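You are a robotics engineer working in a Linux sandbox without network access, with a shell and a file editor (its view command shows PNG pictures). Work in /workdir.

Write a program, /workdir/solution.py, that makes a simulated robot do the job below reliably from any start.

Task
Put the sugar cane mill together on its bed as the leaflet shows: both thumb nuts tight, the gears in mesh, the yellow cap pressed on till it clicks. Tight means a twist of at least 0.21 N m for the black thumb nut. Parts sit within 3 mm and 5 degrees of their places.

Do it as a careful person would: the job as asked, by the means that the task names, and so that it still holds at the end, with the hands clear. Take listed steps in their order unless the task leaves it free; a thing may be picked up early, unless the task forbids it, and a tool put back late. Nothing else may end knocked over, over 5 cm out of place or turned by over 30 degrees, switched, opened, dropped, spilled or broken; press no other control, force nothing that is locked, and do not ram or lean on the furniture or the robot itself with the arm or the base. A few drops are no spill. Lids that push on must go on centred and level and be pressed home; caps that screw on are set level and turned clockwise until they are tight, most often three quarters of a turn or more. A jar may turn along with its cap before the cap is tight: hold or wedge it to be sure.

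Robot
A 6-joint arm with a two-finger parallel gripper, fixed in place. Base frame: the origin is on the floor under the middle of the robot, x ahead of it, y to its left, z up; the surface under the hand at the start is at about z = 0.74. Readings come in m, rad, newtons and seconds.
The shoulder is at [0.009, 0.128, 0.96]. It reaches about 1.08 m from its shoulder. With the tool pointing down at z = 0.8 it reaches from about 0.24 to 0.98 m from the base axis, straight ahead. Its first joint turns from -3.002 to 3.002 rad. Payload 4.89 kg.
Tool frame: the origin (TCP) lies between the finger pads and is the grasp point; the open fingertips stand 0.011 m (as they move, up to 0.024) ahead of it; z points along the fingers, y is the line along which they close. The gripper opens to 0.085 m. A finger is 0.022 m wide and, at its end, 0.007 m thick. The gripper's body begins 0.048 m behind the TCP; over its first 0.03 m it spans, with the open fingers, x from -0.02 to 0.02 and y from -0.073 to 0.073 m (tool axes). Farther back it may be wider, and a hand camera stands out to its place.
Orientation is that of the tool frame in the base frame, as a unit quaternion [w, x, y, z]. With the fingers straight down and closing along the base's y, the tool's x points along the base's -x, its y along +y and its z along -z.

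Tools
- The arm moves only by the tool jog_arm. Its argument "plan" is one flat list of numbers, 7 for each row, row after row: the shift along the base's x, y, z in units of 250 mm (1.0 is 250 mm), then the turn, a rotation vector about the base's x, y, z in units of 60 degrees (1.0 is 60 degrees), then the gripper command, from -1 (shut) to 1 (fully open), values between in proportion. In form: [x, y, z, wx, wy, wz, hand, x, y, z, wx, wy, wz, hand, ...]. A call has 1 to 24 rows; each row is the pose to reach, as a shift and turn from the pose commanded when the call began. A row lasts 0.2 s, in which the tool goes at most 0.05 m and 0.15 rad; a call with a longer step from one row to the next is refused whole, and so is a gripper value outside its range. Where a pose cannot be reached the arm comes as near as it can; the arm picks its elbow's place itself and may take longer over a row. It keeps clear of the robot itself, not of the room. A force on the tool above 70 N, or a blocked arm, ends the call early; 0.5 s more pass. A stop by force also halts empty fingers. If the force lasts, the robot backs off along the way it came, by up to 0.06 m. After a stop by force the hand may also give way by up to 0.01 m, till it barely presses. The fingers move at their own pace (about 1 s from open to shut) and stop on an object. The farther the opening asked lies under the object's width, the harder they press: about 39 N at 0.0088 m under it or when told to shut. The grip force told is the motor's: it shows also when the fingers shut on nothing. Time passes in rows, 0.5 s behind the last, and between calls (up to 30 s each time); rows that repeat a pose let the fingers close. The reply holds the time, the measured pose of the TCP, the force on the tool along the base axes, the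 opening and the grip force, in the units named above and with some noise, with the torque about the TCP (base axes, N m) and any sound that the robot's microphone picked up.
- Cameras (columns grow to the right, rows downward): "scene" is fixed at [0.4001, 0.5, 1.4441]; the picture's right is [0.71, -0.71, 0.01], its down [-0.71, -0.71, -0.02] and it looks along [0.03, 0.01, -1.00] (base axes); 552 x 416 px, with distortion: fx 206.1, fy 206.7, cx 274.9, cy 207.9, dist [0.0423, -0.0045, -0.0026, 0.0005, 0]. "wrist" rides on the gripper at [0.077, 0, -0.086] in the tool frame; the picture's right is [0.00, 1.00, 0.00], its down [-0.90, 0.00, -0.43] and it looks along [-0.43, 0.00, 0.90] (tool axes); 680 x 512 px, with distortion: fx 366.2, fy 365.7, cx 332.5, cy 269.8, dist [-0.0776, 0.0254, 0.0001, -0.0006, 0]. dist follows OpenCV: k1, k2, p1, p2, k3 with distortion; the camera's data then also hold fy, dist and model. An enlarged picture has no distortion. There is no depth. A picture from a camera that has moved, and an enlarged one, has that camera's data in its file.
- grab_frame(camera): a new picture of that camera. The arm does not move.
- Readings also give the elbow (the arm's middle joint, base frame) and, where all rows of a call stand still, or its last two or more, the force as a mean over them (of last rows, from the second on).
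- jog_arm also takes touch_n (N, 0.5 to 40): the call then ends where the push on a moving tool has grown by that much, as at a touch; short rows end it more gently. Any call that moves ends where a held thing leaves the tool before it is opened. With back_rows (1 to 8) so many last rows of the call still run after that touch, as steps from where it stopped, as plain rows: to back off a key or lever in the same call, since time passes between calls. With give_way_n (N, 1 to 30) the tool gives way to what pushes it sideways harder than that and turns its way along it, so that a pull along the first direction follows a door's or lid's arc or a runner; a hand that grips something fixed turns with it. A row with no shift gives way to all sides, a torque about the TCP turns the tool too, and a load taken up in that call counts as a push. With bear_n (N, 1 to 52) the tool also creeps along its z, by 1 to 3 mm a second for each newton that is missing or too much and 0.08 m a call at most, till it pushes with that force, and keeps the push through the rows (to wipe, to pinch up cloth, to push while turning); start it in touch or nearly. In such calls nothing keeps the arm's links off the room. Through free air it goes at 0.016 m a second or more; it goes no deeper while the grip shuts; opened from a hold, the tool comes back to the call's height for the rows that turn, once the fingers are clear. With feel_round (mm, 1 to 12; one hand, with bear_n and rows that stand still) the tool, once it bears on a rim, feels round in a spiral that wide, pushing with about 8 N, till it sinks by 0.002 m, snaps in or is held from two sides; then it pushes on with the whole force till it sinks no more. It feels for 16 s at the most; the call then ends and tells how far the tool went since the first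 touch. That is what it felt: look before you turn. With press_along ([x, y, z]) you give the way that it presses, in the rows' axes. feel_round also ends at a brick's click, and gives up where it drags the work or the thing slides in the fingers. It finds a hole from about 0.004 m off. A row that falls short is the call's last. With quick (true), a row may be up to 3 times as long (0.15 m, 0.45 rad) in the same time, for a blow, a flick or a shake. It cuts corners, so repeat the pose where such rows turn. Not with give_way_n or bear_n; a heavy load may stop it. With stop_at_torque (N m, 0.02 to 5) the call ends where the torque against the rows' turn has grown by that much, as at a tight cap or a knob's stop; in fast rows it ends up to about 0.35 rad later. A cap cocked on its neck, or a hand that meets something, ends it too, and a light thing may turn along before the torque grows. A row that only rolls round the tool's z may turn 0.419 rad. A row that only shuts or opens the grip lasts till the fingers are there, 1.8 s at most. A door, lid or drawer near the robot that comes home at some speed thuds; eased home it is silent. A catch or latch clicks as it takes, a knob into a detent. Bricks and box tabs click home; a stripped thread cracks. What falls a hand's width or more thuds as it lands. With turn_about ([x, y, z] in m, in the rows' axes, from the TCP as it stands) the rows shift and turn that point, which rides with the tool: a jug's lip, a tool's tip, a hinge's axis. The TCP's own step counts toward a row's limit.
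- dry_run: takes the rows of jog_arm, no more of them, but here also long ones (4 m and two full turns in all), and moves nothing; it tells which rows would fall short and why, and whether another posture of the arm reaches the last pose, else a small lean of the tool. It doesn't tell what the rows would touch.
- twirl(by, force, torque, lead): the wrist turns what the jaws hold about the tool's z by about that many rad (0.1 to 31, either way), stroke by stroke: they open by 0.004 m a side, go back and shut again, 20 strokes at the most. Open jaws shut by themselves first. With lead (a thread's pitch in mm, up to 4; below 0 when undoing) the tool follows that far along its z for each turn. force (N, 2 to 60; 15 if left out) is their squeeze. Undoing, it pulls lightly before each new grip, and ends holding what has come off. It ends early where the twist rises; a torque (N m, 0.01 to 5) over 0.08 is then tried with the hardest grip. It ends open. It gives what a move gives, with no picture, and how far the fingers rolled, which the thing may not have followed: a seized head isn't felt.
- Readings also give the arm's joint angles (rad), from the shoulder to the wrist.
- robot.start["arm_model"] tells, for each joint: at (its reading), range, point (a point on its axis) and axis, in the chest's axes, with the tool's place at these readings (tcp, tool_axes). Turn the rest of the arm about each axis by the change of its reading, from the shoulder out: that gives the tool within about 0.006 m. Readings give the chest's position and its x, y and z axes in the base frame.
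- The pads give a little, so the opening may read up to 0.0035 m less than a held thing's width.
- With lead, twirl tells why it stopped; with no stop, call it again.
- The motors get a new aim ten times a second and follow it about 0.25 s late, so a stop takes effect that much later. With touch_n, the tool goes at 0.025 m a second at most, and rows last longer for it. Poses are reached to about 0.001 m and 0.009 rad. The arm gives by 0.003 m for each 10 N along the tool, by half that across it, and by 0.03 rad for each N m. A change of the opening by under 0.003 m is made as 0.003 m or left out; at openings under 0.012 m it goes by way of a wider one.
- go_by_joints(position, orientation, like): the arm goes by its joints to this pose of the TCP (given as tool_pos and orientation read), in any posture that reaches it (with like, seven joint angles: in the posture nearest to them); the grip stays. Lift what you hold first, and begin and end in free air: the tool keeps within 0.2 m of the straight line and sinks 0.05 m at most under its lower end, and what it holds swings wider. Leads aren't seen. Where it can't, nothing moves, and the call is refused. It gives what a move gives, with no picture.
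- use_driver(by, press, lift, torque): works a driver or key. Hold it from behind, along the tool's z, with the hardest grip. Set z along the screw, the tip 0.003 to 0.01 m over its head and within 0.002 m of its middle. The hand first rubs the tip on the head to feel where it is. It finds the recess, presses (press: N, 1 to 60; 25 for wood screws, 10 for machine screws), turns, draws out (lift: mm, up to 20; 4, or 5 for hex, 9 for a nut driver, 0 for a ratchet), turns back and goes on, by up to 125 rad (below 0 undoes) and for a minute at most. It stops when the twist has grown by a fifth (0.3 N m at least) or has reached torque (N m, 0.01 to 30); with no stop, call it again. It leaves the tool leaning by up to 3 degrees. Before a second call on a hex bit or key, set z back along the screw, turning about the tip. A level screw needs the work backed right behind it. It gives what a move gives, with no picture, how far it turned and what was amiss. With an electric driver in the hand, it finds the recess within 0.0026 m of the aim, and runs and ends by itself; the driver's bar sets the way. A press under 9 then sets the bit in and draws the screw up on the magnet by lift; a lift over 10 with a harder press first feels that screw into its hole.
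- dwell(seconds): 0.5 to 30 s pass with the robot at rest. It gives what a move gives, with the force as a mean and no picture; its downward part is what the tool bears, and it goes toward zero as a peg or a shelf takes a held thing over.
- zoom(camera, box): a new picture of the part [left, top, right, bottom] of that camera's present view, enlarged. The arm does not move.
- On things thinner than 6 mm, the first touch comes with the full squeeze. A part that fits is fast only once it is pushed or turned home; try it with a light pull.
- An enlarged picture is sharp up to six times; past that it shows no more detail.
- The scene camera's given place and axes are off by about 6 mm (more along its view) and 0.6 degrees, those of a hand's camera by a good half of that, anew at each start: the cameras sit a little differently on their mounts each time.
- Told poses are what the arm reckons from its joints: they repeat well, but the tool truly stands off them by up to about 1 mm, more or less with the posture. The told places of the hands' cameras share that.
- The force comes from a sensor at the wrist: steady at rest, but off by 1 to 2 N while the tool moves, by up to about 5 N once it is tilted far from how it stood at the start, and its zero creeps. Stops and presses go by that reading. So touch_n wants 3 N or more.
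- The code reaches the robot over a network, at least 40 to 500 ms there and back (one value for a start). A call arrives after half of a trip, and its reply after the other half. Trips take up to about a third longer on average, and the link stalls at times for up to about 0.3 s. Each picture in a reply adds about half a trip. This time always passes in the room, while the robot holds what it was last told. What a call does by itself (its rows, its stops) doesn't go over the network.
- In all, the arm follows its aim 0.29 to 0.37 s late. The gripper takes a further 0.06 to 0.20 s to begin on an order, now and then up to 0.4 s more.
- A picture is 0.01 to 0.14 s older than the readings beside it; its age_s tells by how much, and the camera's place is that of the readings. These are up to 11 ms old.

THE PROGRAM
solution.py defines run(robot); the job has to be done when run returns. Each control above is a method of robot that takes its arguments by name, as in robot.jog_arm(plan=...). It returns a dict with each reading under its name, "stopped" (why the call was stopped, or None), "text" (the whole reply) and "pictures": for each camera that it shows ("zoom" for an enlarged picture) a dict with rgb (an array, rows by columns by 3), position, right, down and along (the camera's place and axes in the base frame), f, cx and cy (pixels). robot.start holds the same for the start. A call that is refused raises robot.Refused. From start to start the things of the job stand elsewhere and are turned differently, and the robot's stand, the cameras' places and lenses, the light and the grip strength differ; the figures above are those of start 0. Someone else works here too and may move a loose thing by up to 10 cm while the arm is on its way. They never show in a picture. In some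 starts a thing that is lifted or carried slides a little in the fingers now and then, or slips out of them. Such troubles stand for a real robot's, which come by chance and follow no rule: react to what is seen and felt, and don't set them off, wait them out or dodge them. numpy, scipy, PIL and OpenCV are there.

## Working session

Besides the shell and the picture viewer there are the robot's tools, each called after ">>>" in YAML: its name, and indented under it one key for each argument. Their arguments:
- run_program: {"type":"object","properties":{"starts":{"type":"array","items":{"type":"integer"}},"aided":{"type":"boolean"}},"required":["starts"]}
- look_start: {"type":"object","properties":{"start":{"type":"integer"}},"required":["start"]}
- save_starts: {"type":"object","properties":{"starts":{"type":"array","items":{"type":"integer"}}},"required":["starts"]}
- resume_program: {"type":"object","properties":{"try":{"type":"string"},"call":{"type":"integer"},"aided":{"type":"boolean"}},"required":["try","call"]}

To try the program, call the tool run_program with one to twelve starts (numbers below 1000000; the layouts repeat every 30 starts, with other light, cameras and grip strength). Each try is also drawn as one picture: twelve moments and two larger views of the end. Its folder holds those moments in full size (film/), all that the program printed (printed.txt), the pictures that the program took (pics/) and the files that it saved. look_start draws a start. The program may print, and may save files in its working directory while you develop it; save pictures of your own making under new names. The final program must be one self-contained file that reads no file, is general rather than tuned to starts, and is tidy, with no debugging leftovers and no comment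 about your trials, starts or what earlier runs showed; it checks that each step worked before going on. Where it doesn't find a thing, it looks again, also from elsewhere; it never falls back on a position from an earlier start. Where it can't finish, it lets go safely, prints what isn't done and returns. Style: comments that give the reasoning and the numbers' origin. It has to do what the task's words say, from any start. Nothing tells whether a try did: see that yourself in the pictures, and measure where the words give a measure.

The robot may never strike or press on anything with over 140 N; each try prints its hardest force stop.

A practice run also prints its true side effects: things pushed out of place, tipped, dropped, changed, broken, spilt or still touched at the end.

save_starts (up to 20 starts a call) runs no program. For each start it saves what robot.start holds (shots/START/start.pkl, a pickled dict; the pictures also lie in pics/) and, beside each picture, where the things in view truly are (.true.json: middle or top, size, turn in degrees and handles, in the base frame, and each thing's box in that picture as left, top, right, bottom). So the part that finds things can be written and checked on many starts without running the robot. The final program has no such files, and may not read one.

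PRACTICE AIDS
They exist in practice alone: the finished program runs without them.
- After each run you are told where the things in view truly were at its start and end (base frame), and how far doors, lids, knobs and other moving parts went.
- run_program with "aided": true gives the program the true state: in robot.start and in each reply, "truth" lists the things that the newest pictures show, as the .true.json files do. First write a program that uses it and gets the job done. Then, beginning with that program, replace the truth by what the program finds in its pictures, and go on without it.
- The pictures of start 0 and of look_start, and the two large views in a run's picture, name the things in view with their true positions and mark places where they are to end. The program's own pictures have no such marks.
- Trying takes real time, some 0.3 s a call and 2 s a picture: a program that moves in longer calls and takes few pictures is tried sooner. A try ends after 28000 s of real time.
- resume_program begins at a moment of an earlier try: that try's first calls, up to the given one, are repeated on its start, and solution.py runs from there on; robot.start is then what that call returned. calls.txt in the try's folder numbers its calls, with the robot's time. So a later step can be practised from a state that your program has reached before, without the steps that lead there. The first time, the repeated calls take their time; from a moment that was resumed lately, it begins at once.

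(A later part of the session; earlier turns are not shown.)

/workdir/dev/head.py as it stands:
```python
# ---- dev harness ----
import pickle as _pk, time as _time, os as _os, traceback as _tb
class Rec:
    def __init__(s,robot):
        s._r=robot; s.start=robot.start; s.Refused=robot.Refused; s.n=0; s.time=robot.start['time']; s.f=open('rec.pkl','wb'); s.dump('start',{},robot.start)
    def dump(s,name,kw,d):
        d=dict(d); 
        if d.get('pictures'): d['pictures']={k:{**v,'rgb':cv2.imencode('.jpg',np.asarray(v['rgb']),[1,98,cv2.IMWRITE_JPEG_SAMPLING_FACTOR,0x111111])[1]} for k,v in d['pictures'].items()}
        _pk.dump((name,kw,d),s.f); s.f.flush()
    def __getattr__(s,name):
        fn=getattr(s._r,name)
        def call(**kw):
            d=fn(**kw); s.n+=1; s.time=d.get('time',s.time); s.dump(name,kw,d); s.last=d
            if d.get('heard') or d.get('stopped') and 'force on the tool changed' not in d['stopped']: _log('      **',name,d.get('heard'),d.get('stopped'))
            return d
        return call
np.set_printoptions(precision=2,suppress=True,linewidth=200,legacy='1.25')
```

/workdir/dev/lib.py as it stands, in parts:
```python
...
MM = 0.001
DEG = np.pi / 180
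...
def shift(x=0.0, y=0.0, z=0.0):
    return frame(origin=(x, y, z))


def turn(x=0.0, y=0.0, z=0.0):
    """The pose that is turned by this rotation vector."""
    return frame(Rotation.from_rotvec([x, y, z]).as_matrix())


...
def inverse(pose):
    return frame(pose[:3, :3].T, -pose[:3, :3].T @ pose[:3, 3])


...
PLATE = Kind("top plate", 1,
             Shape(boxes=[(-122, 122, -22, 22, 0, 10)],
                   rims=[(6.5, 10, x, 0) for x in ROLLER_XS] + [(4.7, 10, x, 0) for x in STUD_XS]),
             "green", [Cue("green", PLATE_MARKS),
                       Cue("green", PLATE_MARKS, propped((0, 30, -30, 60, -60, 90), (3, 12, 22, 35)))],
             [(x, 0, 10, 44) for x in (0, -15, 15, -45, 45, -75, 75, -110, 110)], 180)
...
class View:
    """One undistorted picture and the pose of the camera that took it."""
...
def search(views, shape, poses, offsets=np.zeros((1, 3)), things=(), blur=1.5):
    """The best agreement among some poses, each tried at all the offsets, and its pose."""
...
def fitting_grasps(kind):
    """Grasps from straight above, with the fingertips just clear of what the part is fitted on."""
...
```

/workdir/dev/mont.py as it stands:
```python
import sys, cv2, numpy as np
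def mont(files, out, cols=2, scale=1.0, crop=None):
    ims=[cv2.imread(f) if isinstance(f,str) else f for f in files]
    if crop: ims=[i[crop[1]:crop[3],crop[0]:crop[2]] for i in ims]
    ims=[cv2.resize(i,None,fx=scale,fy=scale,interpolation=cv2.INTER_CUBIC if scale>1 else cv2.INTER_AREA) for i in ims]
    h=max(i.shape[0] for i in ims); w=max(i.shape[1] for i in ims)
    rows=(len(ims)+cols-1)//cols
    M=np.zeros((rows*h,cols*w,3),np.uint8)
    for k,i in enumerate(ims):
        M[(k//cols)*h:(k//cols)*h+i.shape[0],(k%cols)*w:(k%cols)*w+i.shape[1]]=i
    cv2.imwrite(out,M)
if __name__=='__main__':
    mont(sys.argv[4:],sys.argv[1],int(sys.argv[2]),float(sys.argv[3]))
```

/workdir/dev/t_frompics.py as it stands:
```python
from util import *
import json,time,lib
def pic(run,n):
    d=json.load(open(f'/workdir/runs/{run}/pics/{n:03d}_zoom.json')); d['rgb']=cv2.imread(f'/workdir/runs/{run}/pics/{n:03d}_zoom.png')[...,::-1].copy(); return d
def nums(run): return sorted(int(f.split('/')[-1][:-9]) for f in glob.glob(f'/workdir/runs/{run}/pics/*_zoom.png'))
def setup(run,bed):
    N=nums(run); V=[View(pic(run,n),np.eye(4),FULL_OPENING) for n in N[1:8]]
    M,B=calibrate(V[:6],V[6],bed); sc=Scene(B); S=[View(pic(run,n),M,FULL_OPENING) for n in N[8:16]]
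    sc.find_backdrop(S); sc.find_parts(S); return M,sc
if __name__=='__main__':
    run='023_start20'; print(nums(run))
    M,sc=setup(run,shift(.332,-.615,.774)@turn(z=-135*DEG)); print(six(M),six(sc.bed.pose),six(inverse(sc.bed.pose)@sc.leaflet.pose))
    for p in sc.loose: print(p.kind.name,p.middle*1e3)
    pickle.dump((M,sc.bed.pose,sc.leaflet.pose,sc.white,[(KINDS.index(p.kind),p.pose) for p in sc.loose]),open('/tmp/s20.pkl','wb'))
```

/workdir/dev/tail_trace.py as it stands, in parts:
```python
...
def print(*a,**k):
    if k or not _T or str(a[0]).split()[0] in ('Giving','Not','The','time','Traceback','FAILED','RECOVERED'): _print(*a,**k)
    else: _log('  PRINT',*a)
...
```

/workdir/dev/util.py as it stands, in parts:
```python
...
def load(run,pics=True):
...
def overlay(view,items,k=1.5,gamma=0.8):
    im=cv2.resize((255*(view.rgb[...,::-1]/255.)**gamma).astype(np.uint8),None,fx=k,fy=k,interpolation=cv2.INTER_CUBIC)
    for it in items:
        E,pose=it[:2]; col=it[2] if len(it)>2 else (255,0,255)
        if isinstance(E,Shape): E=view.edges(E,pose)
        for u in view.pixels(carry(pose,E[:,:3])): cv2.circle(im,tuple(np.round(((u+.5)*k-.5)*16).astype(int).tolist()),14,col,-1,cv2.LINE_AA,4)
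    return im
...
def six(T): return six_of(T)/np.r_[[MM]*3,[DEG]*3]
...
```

```bash
cd /workdir; python dev/mont.py /tmp/m.png 2 1 runs/029_start28/film/0[5678]_*.png; python -c "
import cv2; print(cv2.imread('/tmp/m.png').shape)"; cat dev/build.sh; cat dev/tail_trace.py
```

```text
(800, 1280, 3)
#!/bin/bash
# build.sh TAIL : dev build; build.sh final : the real program
cd /workdir
cat src/*.py > dev/lib.py
if [ "$1" = final ]; then
  python3 - <<'P'
import re
s=open('/workdir/dev/lib.py').read()
s=s.replace('def DEBUG(*a):\n    pass\n\n\n','')
s=''.join(l for l in s.splitlines(True) if not re.match(r' *(DEBUG\(|part\.score = )',l))
assert 'DEBUG' not in s
open('/workdir/solution.py','w').write(s)
P
else cat dev/lib.py dev/head.py "$@" > solution.py; fi
python3 -m py_compile solution.py
RESUME=None
_T={}
def _log(*a):
    r=_T['robot']; print(f"[{r.n:4d} {r.time:6.0f}]",*a,file=_T['f'],flush=True)
def _six(T): return six_of(T)/np.r_[[MM]*3,[DEG]*3]
def DEBUG(name,tilt,score,pose):
    if name.split()[0] in ('confirm','square','on_place','in'): _log('     ',name,round(float(score),2),_six(pose).round(1))
def _bedxy(p): return (carry(inverse(_T['job'].scene.bed.pose),p)*1e3).round(0)
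def _d(a):
    if isinstance(a,Plan):
        T=a.part.pose@a.grasp.tool
        return f'<{a.part.kind.name} at {_bedxy(a.part.middle)} worth {a.worth:.1f} lean {lean(T[:3,2])/DEG:.0f} w {a.grasp.width*1e3:.0f} open {a.opening*1e3:.0f} slide {np.linalg.norm(a.slide)*1e3:.0f} lifts {a.grasp.lifts} goal_up {a.goal is not None and upright(a.goal)}>'
    if isinstance(a,Thing): return f'<{a.kind.name} {_bedxy(a.middle)} tilt {np.arccos(np.clip(a.pose[2,2],-1,1))/DEG:.0f}>'
    if isinstance(a,Place): return a.kind.name
    if isinstance(a,np.ndarray): return str(_bedxy(a if a.ndim==1 else a[:3,3]))
    return str(a)[:30]
def _trace(cls,name,after=None,before=True):
    fn=getattr(cls,name)
    def w(self,*a,**k):
        if before: _log(name,*map(_d,a),k or '')
        try: r=fn(self,*a,**k)
        except Setback as e: _log('  !!',name,e); raise
        if after: _log('  ',name,'->',after(self,r,*a))
        return r
    setattr(cls,name,w)
def _save(job):
    sc=job.scene
    if sc is None or not job.places or job.hold: return
    _pk.dump(dict(mount=job.arm.mount,M=job.arm.mount_error,bias=job.arm.bias,B=sc.bed.pose,white=sc.white,L=sc.leaflet and sc.leaflet.pose,parts=[[(KINDS.index(p.kind),p.pose) for p in l] for l in (sc.loose,sc.fitted)],
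        places=[(p.tried,p.done,p.fastened) for p in job.places],lost=job.lost_at),open(f'state_{job.robot.n}.pkl','wb'))
def _load(job,path):
    d=_pk.load(open(path,'rb')); job.arm.mount_error,job.arm.bias=d['M'],d['bias']; job.arm.mount=d.get('mount',MOUNT); sc=job.lookout.scene=Scene(d['B']); sc.white=d['white']; sc.leaflet=Thing(LEAFLET,d['L'])
    sc.loose,sc.fitted=[[KINDS[k].at(p) for k,p in l] for l in d['parts']]; job.places=[Place(d['B'],*s) for s in STEPS]; job.lost_at=d['lost']
    for p,s in zip(job.places,d['places']): p.tried,p.done,p.fastened=s
_init=Job.__init__
def _i(self,robot): _init(self,robot); _T['job']=self
Job.__init__=_i
_ch=Job.clear_hand
def _c(self): _save(self); _ch(self)
Job.clear_hand=_c
for _n in ('go_at','take','put_down','square_up','make_way','in_place'): _trace(Job,_n)
_trace(Job,'grip',lambda s,r,*a:(round(s.arm.opening*1e3,1),s.arm.squeeze,(_six(inverse(a[0].part.pose@a[0].grasp.tool)@s.arm.pose)).round(1)),False)
_trace(Job,'lower',lambda s,r,p,g:(r,_six(inverse(g)@s.hold.thing.pose).round(1)),False)
_trace(Job,'carry_over',lambda s,r,g,h:_six(inverse(raised(g,h))@s.hold.thing.pose).round(1),False)
_trace(Job,'tighten',lambda s,r,g:(r,round(s.hold.height(g)*1e3,1)),False)
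_trace(Job,'press_home',lambda s,r:(r,s.arm.heard,s.robot.last['force']),False)
_trace(Lookout,'take_stock',lambda s,r,*a:[k.name for k in KINDS if s.scene.missing(k)])
_trace(Lookout,'survey'); _trace(Lookout,'inspect')
_trace(Lookout,'check',lambda s,r,p,*a:(r,_d(p)),False)
_trace(Lookout,'set_up',lambda s,r:(_six(s.arm.mount_error),_six(s.scene.bed.pose),_six(s.arm.mount@inverse(MOUNT))[:3]),False)
_feel=Arm.feel
def _f(self,way,step=1*MM,force=3.0):
    p=self.pose; r=_feel(self,way,step,force)
    if r: _log('      touch after',round(apart(p,self.pose)*1e3,1),'of',round(np.linalg.norm(way)*1e3,1),'at',force,'N')
    return r
Arm.feel=_f
_print=print
def print(*a,**k):
    if k or not _T or str(a[0]).split()[0] in ('Giving','Not','The','time','Traceback','FAILED','RECOVERED'): _print(*a,**k)
    else: _log('  PRINT',*a)
_run=run
def run(robot):
    robot=Rec(robot); _T.update(robot=robot,f=open('trace.txt','w'))
    if RESUME:
        Job.set_up=lambda self:_load(self,RESUME) or True
        _go=Job.go_at; Job.go_at=lambda self,place:place.done or _go(self,place)
    try: _run(robot)
    except Exception: print(_tb.format_exc())
    print('time',robot.time,'calls',robot.n)
```

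View /tmp/m.png

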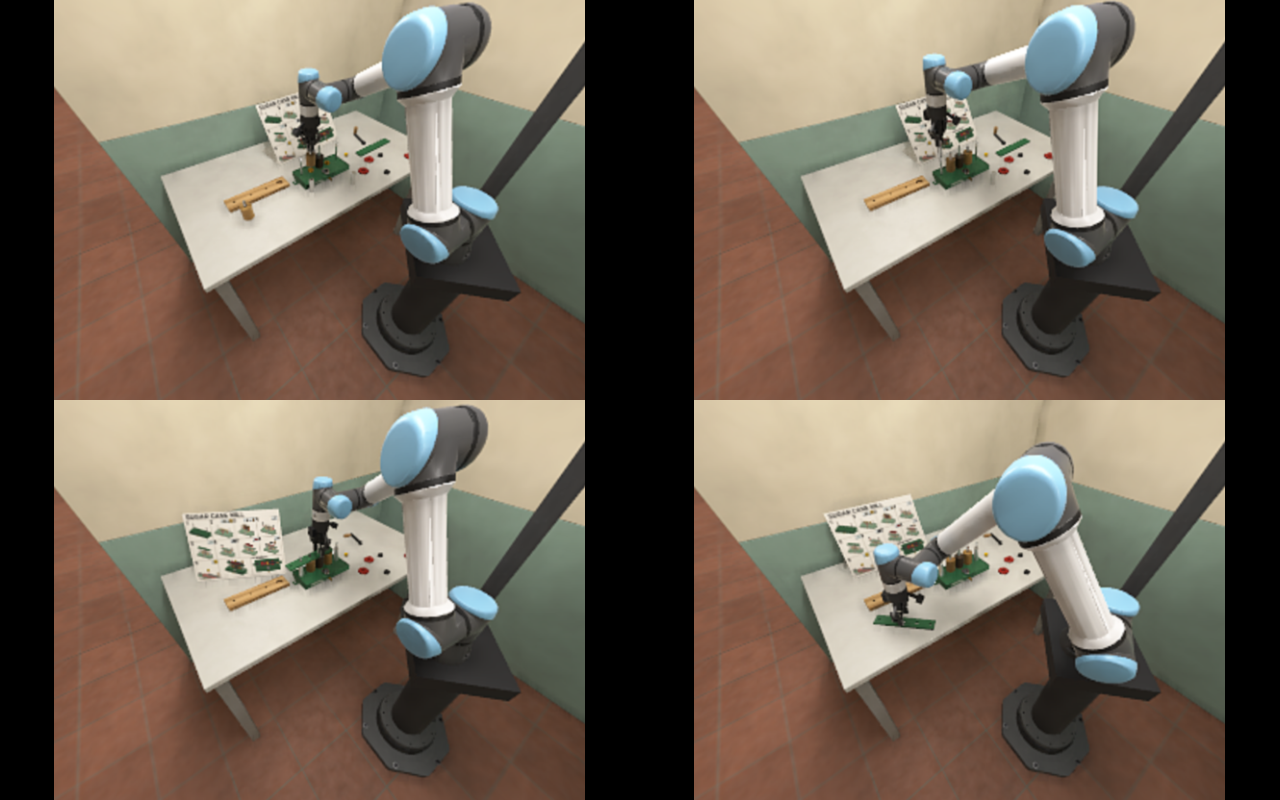

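```bash
cd /workdir/dev; cat > t_leaf28b.py <<'E'
from t_plan import *
from t_frompics import pic,nums
M,B,L,white,parts=pickle.load(open('/tmp/s28.pkl','rb'))
N=[n for n in nums('029_start28') if 354<=n<=470]; print(N)
ims=[]
for n in N[1:7]:
    v=View(pic('029_start28',n),M,0.044)
    g=fitting_grasps(PLATE)[0]; p0=v.tool@inverse(g.tool)
    offs=np.array([(x,0,z) for x in np.arange(-70,71,1) for z in np.arange(-8,9,1)])*MM@v.tool[:3,:3].T
    pads=v.tool@shift(z=g.tip-.008)
    s,p=search([v],PLATE.shape,[pads@turn(y=a*DEG)@inverse(pads)@p0 for a in range(-10,11,2)],offs,blur=2.5)
    print(n,round(s,2),six(inverse(p0)@p),'tool',six(inverse(B)@v.tool))
    ims.append(overlay(v,[(PLATE.shape,p0),(PLATE.shape,p,(0,255,255))],1))
mont(ims,'/tmp/m.png',3,1)
E
python t_leaf28b.py
```

```text
[354, 360, 383, 407, 416, 417, 420, 430, 433, 436, 439, 441, 444, 447, 450, 451, 455, 461, 470]
360 0.62 [52.34  0.   -0.99  0.   -2.    0.  ] tool [  -0.07   -0.83  163.59 -179.9    -0.66    0.21]
383 0.68 [47.98  0.   -3.95 -0.    6.   -0.  ] tool [  0.18  -0.02 163.36 179.78   0.96  -0.4 ]
407 0.74 [46.3   0.   -5.85  0.   10.   -0.  ] tool [-334.36 -182.31    5.33 -164.79   66.97    7.57]
416 0.1 [-35.36   0.     8.1   -0.     8.    -0.  ] tool [-304.62 -148.71  138.55 -167.3   -65.89   -0.21]
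417 0.1 [-35.36   0.     8.1   -0.     8.    -0.  ] tool [-304.62 -148.71  138.65 -167.3   -65.89   -0.21]
420 0.58 [33.64  0.   -7.9  -0.    8.    0.  ] tool [-337.48 -177.41   14.05 -166.18   68.43    0.75]
```

View /tmp/m.png

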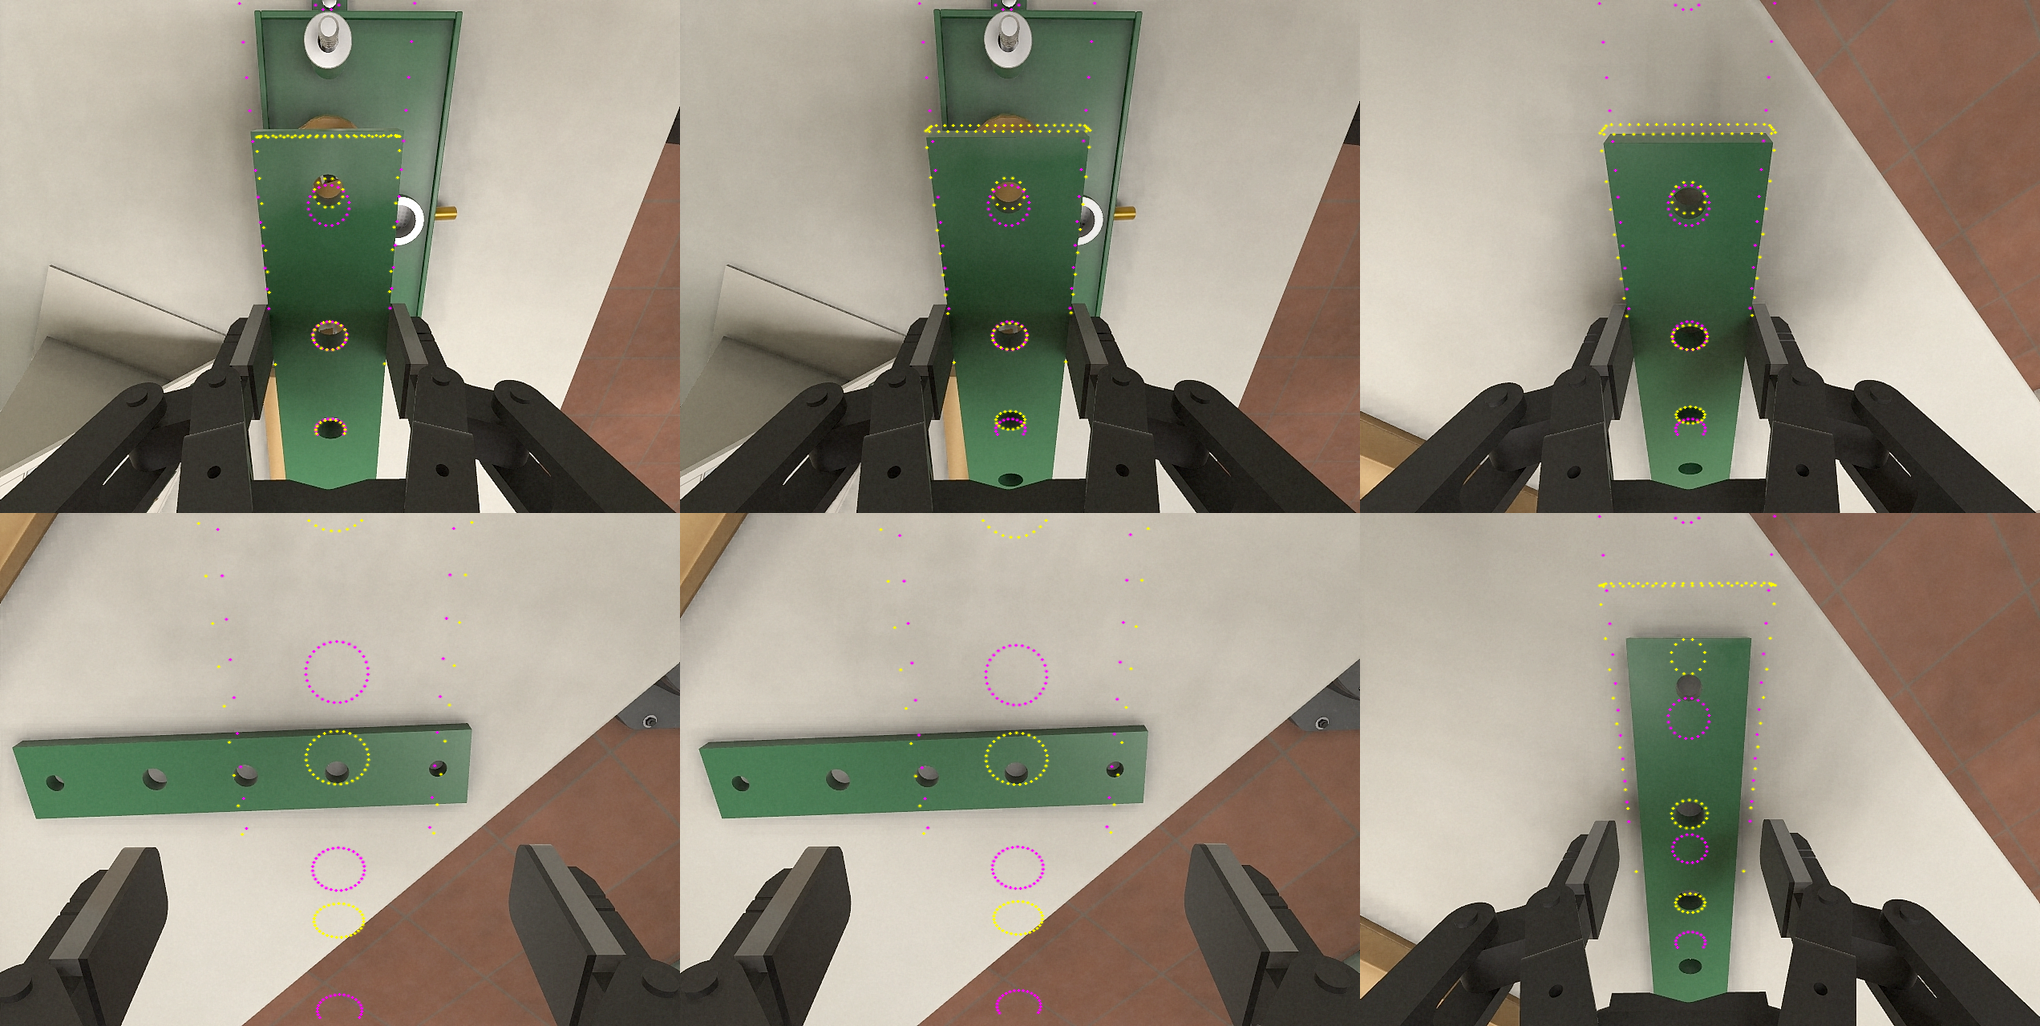

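```bash
cd /workdir; cat src/50_find.py; sed -n '/^def search/,/^def [a-z_]*(.*$/p' src/30_vision.py | head -80; grep -n "^def \|^class " src/30_vision.py
```

```text
# ---------------------------------------------------------------------------- finding things

def offsets_within(reach, step):
    """Level offsets on a square grid."""
    side = spaced(-reach, reach, step)
    return np.array([(x, y, 0) for x in side for y in side])


def in_the_way(view, point, reach, things):
    """The things that come within `reach` of the line of sight to a point."""
    line = point + spaced(0, 1, 0.04)[:, None] * (view.pose[:3, 3] - point)
    return [thing for thing in things if thing.distance(line).min() < reach + 0.01]


def search(views, shape, poses, offsets=np.zeros((1, 3)), things=(), blur=1.5):
    """The best agreement among some poses, each tried at all the offsets, and its pose."""
    blockers = [in_the_way(view, carry(poses[0], shape.middle), shape.size, things) for view in views]
    best = (-1.0, poses[0])
    for pose in poses:
        edges = [view.edges(shape, pose, others, spacing=6) for view, others in zip(views, blockers)]
        scores = sum(len(e) * view.agreement(e, pose, offsets, blur) for view, e in zip(views, edges))
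        # A handful of samples can agree by chance, so eight that agree with nothing are added.
        scores = scores / (sum(map(len, edges)) + 8)
        if scores.max() > best[0]:
            best = (scores.max(), shift(*offsets[scores.argmax()]) @ pose)
    return best


def fit(views, shape, pose, spread, pivot, things=(), widths=(3, 2, 1.2, 0.8)):
    """Refine a pose; `spread` tells how free it is along and about the axes of `pivot`."""
    def moved(six):
        return pivot @ twist(six) @ inverse(pivot) @ pose
    middle = carry(pose, shape.middle)
    sightings = [(view, view.edges(shape, pose, in_the_way(view, middle, shape.size, things), spacing=3),
                  lambda six, back=inverse(view.pose): back @ moved(six)) for view in views]
    return moved(fit_edges(sightings, spread, widths))


def scan(views, shape, pose, things):
    """Turn a long part about each of its axes in turn to where it agrees best; a fit does not reach so far."""
    side = spaced(-3 * MM, 3 * MM, 1.5 * MM)
    for axis, reach in ((1, 12), (2, 12), (0, 21), (1, 6), (2, 6), (0, 9)):
        poses = [pose @ about(shape.middle, np.eye(3)[axis] * angle * DEG) for angle in np.linspace(-reach, reach, 13)]
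        pose = search(views, shape, poses, np.array(list(itertools.product(side, side, side))), things, 2.5)[1]
    return pose


def settle(views, kind, poses, things, reach):
    """The agreement and pose of a part that rests within `reach` of one of some poses."""
    core, middle = carry(poses[0], kind.core), carry(poses[0], kind.shape.middle)
    views = [view for view in views if view.inside(view.pixels(np.array([core, middle]))).any()]
    if not views:
        return 0.0, poses[0]
    step = max(1.5 * min(view.pixel_size(core) for view in views), reach / 12)
    pose = search(views, kind.shape, poses, offsets_within(reach, step), things)[1]
    flat = lean(pose[:3, 2]) < 2 * DEG or lean(pose[:3, 2]) < 8 * DEG and kind not in (CRANK, PLATE)
    if not flat and kind in (CRANK, PLATE):
        pose = scan(views, kind.shape, pose, things)
    middle = carry(pose, kind.shape.middle)
    # What stands flat is level and at its support's height.
    spread = [3 * MM, 3 * MM, 0.2 * MM, 0.002, 0.002, 0.08 if kind.period or not flat else 1e-4]
    options = [(0.0, fit(views, kind.shape, pose, spread, shift(*middle), things))]
    if not flat:
        # What lies on its side may be propped up; how a roller has rolled about its own axis hardly shows.
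        spread = [3 * MM, 3 * MM, 3 * MM, 0.08, 0.08, 0.08 if kind in (GEAR, CRANK, PLATE) else 1e-4]
        options.append((0.02, fit(views, kind.shape, pose, spread, pose @ shift(*kind.shape.middle), things)))
        # The stripes of light along bare metal can draw a fit away from its faint outline.
        turns = [about(middle, yaw * DEG * UP) @ pose for yaw in (-4, -2, 0, 2, 4)]
        options.append((0.02, search(views, kind.shape, turns, offsets_within(step, step / 3), things, 1.0)[1]))
    scores = [search(views, kind.shape, [pose], things=things, blur=1.0)[0] - doubt for doubt, pose in options]
    return max(scores), options[np.argmax(scores)][1]


class Paint:
    """What some views show of some colours, leaving out the pixels that known things account for."""

    def __init__(self, views, colours, white, things, within):
        # Heights are kept as depths under 2 m, so that the zeros beyond a picture's edge hide everything.
        self.layers = [(view, np.dstack([cv2.GaussianBlur(view.paint(colours, white), (0, 0), 1.5),
                                         2 - view.heights(things, colours, within)])) for view in views]

    def share(self, places, marks):
        """For marks set off from each place, the share of their sightings that shows the colour."""
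        sums = np.zeros((len(places), 2))
        for view, layer in self.layers:
            near = np.flatnonzero(view.inside(view.pixels(places + marks.mean(0))))
            if len(near):
                points = places[near, None] + marks
                seen = sample(layer, view.pixels(points))
                free = points[..., 2] > 2 - seen[..., 1]
                sums[near] += np.c_[(seen[..., 0] * free).mean(1), free.mean(1)]
        return sums[:, 0] / (sums[:, 1] + 0.25)


def candidates(paint, kind, cue, rest, region):
    """Places, best first, where a part at one tilt shows its colour: how fully, and the poses to try from each end."""
    marks, flat = carry(rest, cue.marks), lean(rest[:3, 2]) < 8 * DEG
    middle = marks.mean(0)
    spread = np.linalg.norm((marks - middle)[:, :2], axis=1).max()
    # Places are those of the marks' middle, and the part turns about that.
    rest, marks = shift(*-middle * (1, 1, 0)) @ rest, marks - middle * (1, 1, 0)
    places = region[paint.share(region, offsets_within(min(spread, 15 * MM), 7 * MM) + middle * UP) > 0.1]
    if len(places) == 0:
        return
    fine = min(15 * DEG, 3 * MM / np.linalg.norm(carry(rest, kind.shape.corners)[:, :2], axis=1).max())
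    # Colour shows how a long thing is turned, though hardly which end is which.
    if spread > 26 * MM:
        step = min(15 * DEG, 6 * MM / spread)
        yaws, flips, tries = np.arange(0, 2 * np.pi, step), (0, np.pi), spaced(-step, step, min(step / 3, fine))
    else:
        places = (places[:, None] + offsets_within(1 * MM, 2 * MM)).reshape(-1, 3)
        yaws, flips, tries = [0.0], [0.0], np.arange(0, (kind.period if flat else 2 * np.pi) + 1e-6, fine)
    shares = np.array([paint.share(places, carry(turn(z=yaw), marks)) for yaw in yaws])
    if len(cue.bare):
        shares -= 0.5 * paint.share(places, carry(rest, cue.bare))
    best = shares.max(0)
    for _ in range(30):
        k = best.argmax()
        if best[k] < 0.4:
            return
        yaw = yaws[shares[:, k].argmax()]
        yield best[k], [[shift(*places[k]) @ turn(z=yaw + flip + more) @ rest for more in tries] for flip in flips]
        best[np.linalg.norm(places - places[k], axis=1) < np.clip(spread, 10 * MM, 25 * MM)] = 0


def green_patches(view, height):
    """Poses of the green areas that are as broad as the bed, the largest first."""
    step = 4 * MM
    xs = spaced(-1.2, 1.2, step)
    grid = np.stack([*np.meshgrid(xs, xs), np.full((len(xs), len(xs)), height)], -1)
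    pixels = view.pixels(grid)
    red, green, blue = np.moveaxis(sample(view.rgb, pixels).astype(float), 2, 0)
    # The bed's paint is far greener than the wall's, even under glare.
    mask = (green > 1.17 * red + 2) & (green > 1.08 * blue + 2) & (np.linalg.norm(grid[..., :2], axis=2) < 1.1)
    mask = cv2.morphologyEx(mask.astype(np.uint8), cv2.MORPH_CLOSE, np.ones((5, 5)))
    mask = cv2.morphologyEx(mask, cv2.MORPH_OPEN, cv2.getStructuringElement(cv2.MORPH_ELLIPSE, (19, 19)))
    count, labels = cv2.connectedComponents(mask)
    patches = []
    for label in range(1, count):
        points = grid[labels == label]
        area = len(points) * step ** 2
        # From above the bed covers 0.035 square metres; things that touch it may hide or add some.
        if 0.015 < area < 0.08:
            long_side = np.linalg.eigh(np.cov(points[:, :2].T))[1][:, 1]
            patches.append((abs(np.log(area / 0.035)), shift(*points.mean(0)) @ turn(z=heading(long_side))))
    return [pose for _, pose in sorted(patches, key=first)]


def calibrate(views, finger_view, bed):
    """The camera's error on its mount and the bed's pose, from views all round the bed's holes.

    Turning about the vertical cannot show the camera's height on the tool; the fingers do.
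    """
    # The camera sits some 3 mm and 0.006 rad off its told place; the fingers are sought four times as far,
    # and six times along its view.
    side, depths = spaced(-12 * MM, 12 * MM, 0.6 * MM), spaced(-18 * MM, 18 * MM, 1.8 * MM)
    offsets = np.array(list(itertools.product(side, side, depths))) @ finger_view.pose[:3, :3].T
    score, seen_tool = -1.0, finger_view.tool
    for offsets, blur in ((offsets, 2.5), (offsets / 8, 1.0)):
        scores = finger_view.agreement(FINGER_EDGES[::3], seen_tool, offsets, blur)
        score, seen_tool = scores.max(), shift(*offsets[scores.argmax()]) @ seen_tool
    found = [search([view], BED, [bed @ turn(z=yaw * DEG) for yaw in (-1, 0, 1)], offsets_within(0.02, 1 * MM))
             for view in views]
    if score < 0.3 or sum(score > 0.45 for score, _ in found) < 3:
        raise Setback("the bed's holes or the fingers were not seen well enough")

    def bed_of(unknowns):
        return bed @ shift(*unknowns[6:9]) @ turn(z=unknowns[9])

    # Each sighting: a view, edges, where they seem to be, and where they are by the unknowns.
    sightings = [(view, view.edges(BED_HOLES, pose, spacing=4), pose, bed_of)
                 for view, (score, pose) in zip(views, found) if score > 0.45]
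    sightings.append((finger_view, FINGER_EDGES, seen_tool, lambda _: finger_view.tool))
    spread = np.array([3 * MM] * 3 + [0.006] * 3 + [0.01, 0.01, 0.01, 0.03])

    def misses(unknowns):
        pixels = [view.project(carry(inverse(view.told @ twist(unknowns)) @ pose_of(unknowns), edges[::20, :3]))
                  - view.pixels(carry(seen, edges[::20, :3])) for view, edges, seen, pose_of in sightings]
        return np.r_[np.vstack(pixels).ravel() / 3, unknowns / spread]

    rough = least_squares(misses, np.zeros(10), x_scale=spread).x
    unknowns = rough + fit_edges(
        [(view, edges, lambda more, told=view.told, pose_of=pose_of:
          inverse(told @ twist(rough + more)) @ pose_of(rough + more)) for view, edges, _, pose_of in sightings],
        spread, (4, 3, 2, 1.5, 1, 0.7))
    return twist(unknowns), bed_of(unknowns)


3:class View:
150:def sample(image, pixels, border=cv2.BORDER_CONSTANT):
156:def fit_edges(sightings, spread, widths):
```

```bash
cd /workdir; sed -n 1,150p src/30_vision.py; cat dev/t_moved.py
```

```text
# ---------------------------------------------------------------------------- pictures

class View:
    """One undistorted picture and the pose of the camera that took it."""

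    def __init__(self, picture, mount_error=np.eye(4), opening=None, mount=MOUNT):
        axes = np.array([picture["right"], picture["down"], picture["along"]]).T
        self.told = frame(Rotation.from_matrix(axes).as_matrix(), picture["position"])
        self.pose = self.told @ mount_error
        self.tool = self.told @ inverse(mount)
        self.focal = picture["f"]
        self.centre = np.array([picture["cx"], picture["cy"]])
        self.rgb = np.asarray(picture["rgb"])
        self.size = np.array(self.rgb.shape[1::-1])
        self.hand = [] if opening is None else [Thing(hand_shape(round(opening, 4), False), self.tool)]
        self._cache = {}

    def cached(self, key, make):
        if key not in self._cache:
            self._cache[key] = make()
        return self._cache[key]

    def project(self, seen):
        """Pixels of points given in the camera's axes."""
        return seen[..., :2] / np.maximum(seen[..., 2:], 1e-3) * self.focal + self.centre

    def pixels(self, points):
        return self.project(carry(inverse(self.pose), points))

    def inside(self, pixels):
        return ((pixels > 2) & (pixels < self.size - 3)).all(-1)

    def on_plane(self, pixels, height):
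        """Where the rays through these pixels meet the level plane at this height."""
        flat = (np.asarray(pixels, float) - self.centre) / self.focal
        rays = np.concatenate([flat, np.ones_like(flat[..., :1])], -1) @ self.pose[:3, :3].T
        return self.pose[:3, 3] + rays * (height - self.pose[2, 3]) / np.minimum(rays[..., 2:], -1e-3)

    def pixel_size(self, point):
        return np.linalg.norm(point - self.pose[:3, 3]) / self.focal

    def shows(self, point):
        """Whether a point is in the picture and not behind the fingers."""
        return bool(self.inside(self.pixels(point))) and not any(
            hand.hides(point[None], self.pose[:3, 3], 0)[0] for hand in self.hand)

    def outlines(self, thing):
        """The top height and the outline in pixels of each of a thing's solids."""
        def make():
            found = []
            for cloud in thing.shape.clouds:
                points = carry(thing.pose, cloud)
                seen = carry(inverse(self.pose), points)
                pixels = self.project(seen[seen[:, 2] > 0.02])
                if len(pixels) > 2:
                    found.append((points[:, 2].max(), cv2.convexHull(np.round(pixels).astype(np.int32))))
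            return found
        return self.cached((thing.shape, thing.pose.tobytes()), make)

    def heights(self, things, colours, within):
        """For each pixel, how high the tallest known solid in it stands: what is lower may be hidden.

        Things of these colours count as 2 m high, and so does all beyond the thing `within`, if one is given.
        """
        heights = np.full(self.rgb.shape[:2], 0 if within is None else 2, np.float32)
        solids = [(2.0 if thing.kind and colours & thing.kind.colours else top, corners)
                  for thing in [*self.hand, *things, within] if thing for top, corners in self.outlines(thing)]
        for top, corners in sorted(solids, key=first):
            cv2.fillConvexPoly(heights, corners, float(top))
        return cv2.dilate(heights, np.ones((5, 5)))

    def paint(self, colours, white):
        """Where the picture shows any of some of the parts' colours; `white` is the table's colour.

        The limits lie between the parts' measured spreads of log colour ratio and of lightness.
        """
        def make():
            rgb = cv2.blur(self.rgb.astype(np.float32), (3, 3)) / white + 0.02
            red, blue = np.log(rgb[..., 0] / rgb[..., 1]), np.log(rgb[..., 2] / rgb[..., 1])
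            light = rgb.mean(2)
            plain = light[(np.abs(red) < 0.06) & (np.abs(blue) < 0.1) & (light > 0.6)]
            light = light / (np.median(plain) if plain.size > 0.1 * light.size else 1.0)
            grey = (np.abs(red) < 0.22) & (blue > -0.3)
            # Shadows are soft, so it is sharp edges, and the gaps between them, that show bare metal.
            sharp = np.linalg.norm(self.slopes, axis=(0, 3)) > 0.06
            gap = int(0.012 / self.pixel_size(self.on_plane(self.size / 2, TABLE_NOMINAL))) | 1
            sharp = cv2.morphologyEx(np.uint8(sharp & grey), cv2.MORPH_CLOSE, np.ones((gap, gap))) > 0
            return {"green": red < -0.25, "red": red > 0.42, "metal": sharp | grey & (light < 0.4),
                    "wood": (red > 0.08) & (red < 0.35) & (blue > -0.65) & (blue < -0.16) & (light > 0.38),
                    "yellow": (red > -0.15) & (red < 0.4) & (blue < np.where(light > 0.9, -0.22, -0.55)),
                    "dark": grey & (light < 0.56), "shade": grey & (light < 0.68)}
        return np.any([self.cached("paint", make)[colour] for colour in colours], 0).astype(np.float32)

    @cached_property
    def tones(self):
        """Logarithmic colour, so that an edge counts the same in shade as in light."""
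        return cv2.GaussianBlur(np.log(self.rgb + np.float32(25)), (0, 0), 0.8)

    @cached_property
    def slopes(self):
        return np.array([cv2.Sobel(self.tones, -1, *order) / 8 for order in ((1, 0), (0, 1))])

    def edge_field(self, blur):
        """Twice the edge normal's angle as (cos, sin), shrunk where the edge is no more than grain."""
        def make():
            gx, gy = self.slopes
            xx, yy, xy = (cv2.GaussianBlur(p.sum(2), (0, 0), blur) for p in (gx * gx, gy * gy, gx * gy))
            return np.dstack([xx - yy, 2 * xy]) / (xx + yy + 3 * np.median(xx + yy))[..., None]
        return self.cached(blur, make)

    def edges(self, shape, pose, blockers=(), spacing=5):
        """A shape's edge samples that this picture can show, about `spacing` pixels apart."""
        eye = self.pose[:3, 3]
        edges = shape.edges(carry(inverse(pose), eye), spacing * self.pixel_size(carry(pose, shape.middle)))
        points = carry(pose, edges[:, :3])
        free = self.inside(self.pixels(points))
        for other in [*self.hand, *blockers]:
            free &= ~other.hides(points, eye, 0.3 * MM)
        return edges[free]

    def trace(self, edges, pose, offsets=np.zeros(3)):
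        """Pixels and picture normals of edge samples at a pose in the camera's axes."""
        points = carry(pose, edges[:, :3]) + offsets
        pixels = self.project(points)
        along = self.project(points + 1e-5 * edges[:, 3:] @ pose[:3, :3].T) - pixels
        return pixels, along[..., ::-1] * (1, -1) / (np.linalg.norm(along, axis=-1, keepdims=True) + 1e-12)

    def agreement(self, edges, pose, offsets=np.zeros((1, 3)), blur=1.0):
        """For each offset of a pose, how well the picture's edges follow a shape's: 0 is chance, 1 is all."""
        if len(edges) == 0:
            return np.zeros(len(offsets))
        pixels, normals = self.trace(edges, inverse(self.pose) @ pose, (offsets @ self.pose[:3, :3])[:, None])
        field = sample(self.edge_field(blur), pixels)
        nx, ny = normals[..., 0], normals[..., 1]
        return (field[..., 0] * (nx * nx - ny * ny) + field[..., 1] * 2 * nx * ny).mean(1)

    def crossings(self, pixels, normals, reach):
        """Places (pixels along each normal) and strengths of the edges that the normals cross."""
        steps = np.arange(-reach - 1, reach + 1.1, 0.5)
        line = pixels[:, None] + steps[:, None] * normals[:, None]
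        beside = (normals[:, ::-1] * (1, -1))[:, None]
        profile = sum(sample(self.tones, line + k * beside, cv2.BORDER_REPLICATE) for k in (-1.5, 0, 1.5)) / 3
        slope = np.linalg.norm(profile[:, 2:] - profile[:, :-2], axis=2)
        before, here, after = slope[:, :-2], slope[:, 1:-1], slope[:, 2:]
        peak = (here > before) & (here >= after)
        fine = 0.25 * (before - after) / np.where(peak, before - 2 * here + after, -1)
        return steps[2:-2] + fine * peak, here * peak


def sample(image, pixels, border=cv2.BORDER_CONSTANT):
from t_mc import *
rng=np.random.RandomState(int(sys.argv[1]))
for i in range(int(sys.argv[2])):
    s=rng.choice([0,1,3,4,5,6,7,9,10,11,13,14,16,17,19,20,21,22,23,24,25]); J=job_of(s); J.set_up(); sc=J.scene
    k=rng.randint(len(J.places)); place=J.places[k]; part=None
    for p in J.places[:k+1]:
        same=[q for q in sc.loose if q.kind is p.kind]; part=same[rng.randint(len(same))] if same else None
        if part: sc.loose.remove(part)
        if p is not place: sc.fitted.append(p.kind.at(p.pose))
    if part is None: continue
    for _ in range(50):
        a=rng.uniform(0,6.28); new=part.kind.at(shift(*rng.uniform(.04,.1)*np.array([np.cos(a),np.sin(a)]))@part.pose)
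        if min(min(t.distance(new.skin).min(),new.distance(t.skin).min()) for t in sc.things())>2*MM: break
    else: continue
    sc.loose.append(new); where=(carry(inverse(sc.bed.pose),new.middle)*1e3).round(); t=time.time(); pose=new.pose; r=np.linalg.norm(J.arm.outwards(shift(*new.middle)))
    steps=recover(J,new,place)
    if '<<' in steps[-1]: pickle.dump((s,k,pose),open(f'/workdir/dev/mc/mc_{sys.argv[1]}_{i}.pkl','wb'))
    print(i,'lay',s,'step',k,new.kind.name,where,'r',r.round(2),'up',upright(pose),round(time.time()-t),steps,flush=True)
```

```bash
cd /workdir; cat dev/ed.py; sed -n '/^class Shape/,/^class Thing/p' src/10_geometry.py | head -120
```

```text
def sub(path,a,b):
    s=open(path).read(); assert s.count(a)==1,(path,a,s.count(a)); open(path,'w').write(s.replace(a,b))
def cut(path,a,b,new):
    s=open(path).read(); i=s.index(a); j=s.index(b,i) if b else len(s); open(path,'w').write(s[:i]+new+s[j:])
class Shape:
    """A rigid thing made of upright drums and boxes, with the edges that a camera sees of it.

    drums: (radius, low, high, x, y); boxes: (x0, x1, y0, y1, z0, z1); rims: (radius, z, x, y)
    of holes; lines: pairs of points. Plain drums and boxes hide things but show no edges; tapers
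    (lower radius, upper radius, low, high, x, y) show only their outline. `hull` stands in for the
    shape where room is reckoned.
    """

    def __init__(self, drums=(), boxes=(), rims=(), lines=(), plain_drums=(), plain_boxes=(), tapers=(), hull=None):
        self.walls = [(drum[0], *drum) for drum in drum_table(drums)] + [np.multiply(row, MM) for row in tapers]
        self.drums = drum_table([*drums, *plain_drums])
        self.boxes = np.array([*boxes, *plain_boxes], float).reshape(-1, 6) * MM
        self.rings = [np.array((*rim, 0, 0)[:4]) * MM for rim in rims]
        self.rings += [(r, z, x, y) for r, low, high, x, y in drum_table(drums) for z in (low, high)]
        self.lines = np.array([*lines, *(line for box in boxes for line in box_lines(*box))], float) * MM
        self.hull = hull or self
        self._fixed_edges = {}

    def edges(self, eye, step):
        """Samples of the edges and drum outlines that can be seen from `eye`."""
        grade = round(np.log(step) * 3)
        if grade not in self._fixed_edges:
            self._fixed_edges[grade] = np.vstack([ring_edge(*ring, step) for ring in self.rings]
                                                 + [line_edge(*line, step) for line in self.lines])
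        found = [self._fixed_edges[grade]]
        for lower, upper, low, high, x, y in self.walls:
            # The outline runs along the tangents from the eye to the wall, drawn out to the eye's height.
            away, radius = eye[:2] - (x, y), lower + (upper - lower) * (eye[2] - low) / (high - low)
            if np.linalg.norm(away) > abs(radius):
                half = np.arccos(radius / np.linalg.norm(away))
                for angle in (heading(away) - half, heading(away) + half):
                    out = np.array([np.cos(angle), np.sin(angle), 0])
                    found.append(line_edge(lower * out + (x, y, low), upper * out + (x, y, high), step))
        found = np.vstack(found)
        return found[~self.hides(found[:, :3], eye)]

    def hides(self, points, eye, grown=-0.15 * MM):
        """Which points lie behind the thing; it is shrunk a little so as not to hide its own skin."""
        ray = eye - points
        ray = np.where(np.abs(ray) < 1e-9, 1e-9, ray)
        cuts = [(self.boxes[:, None, k::2] + side * grown - points) / ray for k, side in ((0, -1), (1, 1))]
        enter, leave = np.minimum(*cuts).max(2), np.maximum(*cuts).min(2)
        hidden = (np.maximum(enter, 0) < np.minimum(leave, 1)).any(0)
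        flat = (ray[:, :2] ** 2).sum(1)
        for radius, low, high, x, y in self.drums:
            off = points[:, :2] - (x, y)
            middle = -(off * ray[:, :2]).sum(1) / flat
            half = middle ** 2 - ((off ** 2).sum(1) - (radius + grown) ** 2) / flat
            half = np.sqrt(np.maximum(half, 0))
            cuts = (low - grown - points[:, 2]) / ray[:, 2], (high + grown - points[:, 2]) / ray[:, 2]
            enter = np.maximum(middle - half, np.minimum(*cuts))
            leave = np.minimum(middle + half, np.maximum(*cuts))
            hidden |= np.maximum(enter, 0) < np.minimum(leave, 1)
        return hidden

    def distance(self, points):
        """Signed distances from points to the hull."""
        outs = [np.maximum(box[0::2] - points, points - box[1::2]).T for box in self.hull.boxes]
        outs += [(np.hypot(points[:, 0] - x, points[:, 1] - y) - radius,
                  np.maximum(low - points[:, 2], points[:, 2] - high), np.full(len(points), -1.0))
                 for radius, low, high, x, y in self.hull.drums]
        outs = np.array(outs)
        return (np.sqrt((np.maximum(outs, 0) ** 2).sum(1)) + np.minimum(outs.max(1), 0)).min(0)

    @cached_property
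    def corners(self):
        """The extreme points of the hull's solids."""
        boxes = [list(itertools.product(*box.reshape(3, 2))) for box in self.hull.boxes]
        drums = [ring_edge(r, z, x, y, r / 4)[:, :3] for r, *ends, x, y in self.hull.drums for z in ends]
        return np.vstack(boxes + drums)

    @cached_property
    def clouds(self):
        """Points on each solid of the hull, closer together than a finger is thick unless it is large."""
        clouds = []
        for box in self.hull.boxes:
            sides = [spaced(a, b, max(3.5 * MM, (b - a) / 50)) for a, b in box.reshape(3, 2)]
            grid = np.stack(np.meshgrid(*sides), -1).reshape(-1, 3)
            clouds.append(grid[(np.isclose(grid, box[0::2]) | np.isclose(grid, box[1::2])).any(1)])
        for radius, low, high, x, y in self.hull.drums:
            rings = [(radius, z) for z in spaced(low, high, 3.5 * MM)]
            rings += [(r, z) for r in spaced(0, radius, 5 * MM)[:-1] for z in (low, high)]
            clouds.append(np.vstack([ring_edge(r, z, x, y, 3.5 * MM)[:, :3] for r, z in rings]))
        return clouds

    @cached_property
    def skin(self):
        return np.vstack(self.clouds)

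    @cached_property
    def middle(self):
        return (self.corners.min(0) + self.corners.max(0)) / 2

    @cached_property
    def size(self):
        """The radius of a ball round the middle that holds it."""
        return np.linalg.norm(self.corners - self.middle, axis=1).max()


class Thing:
```

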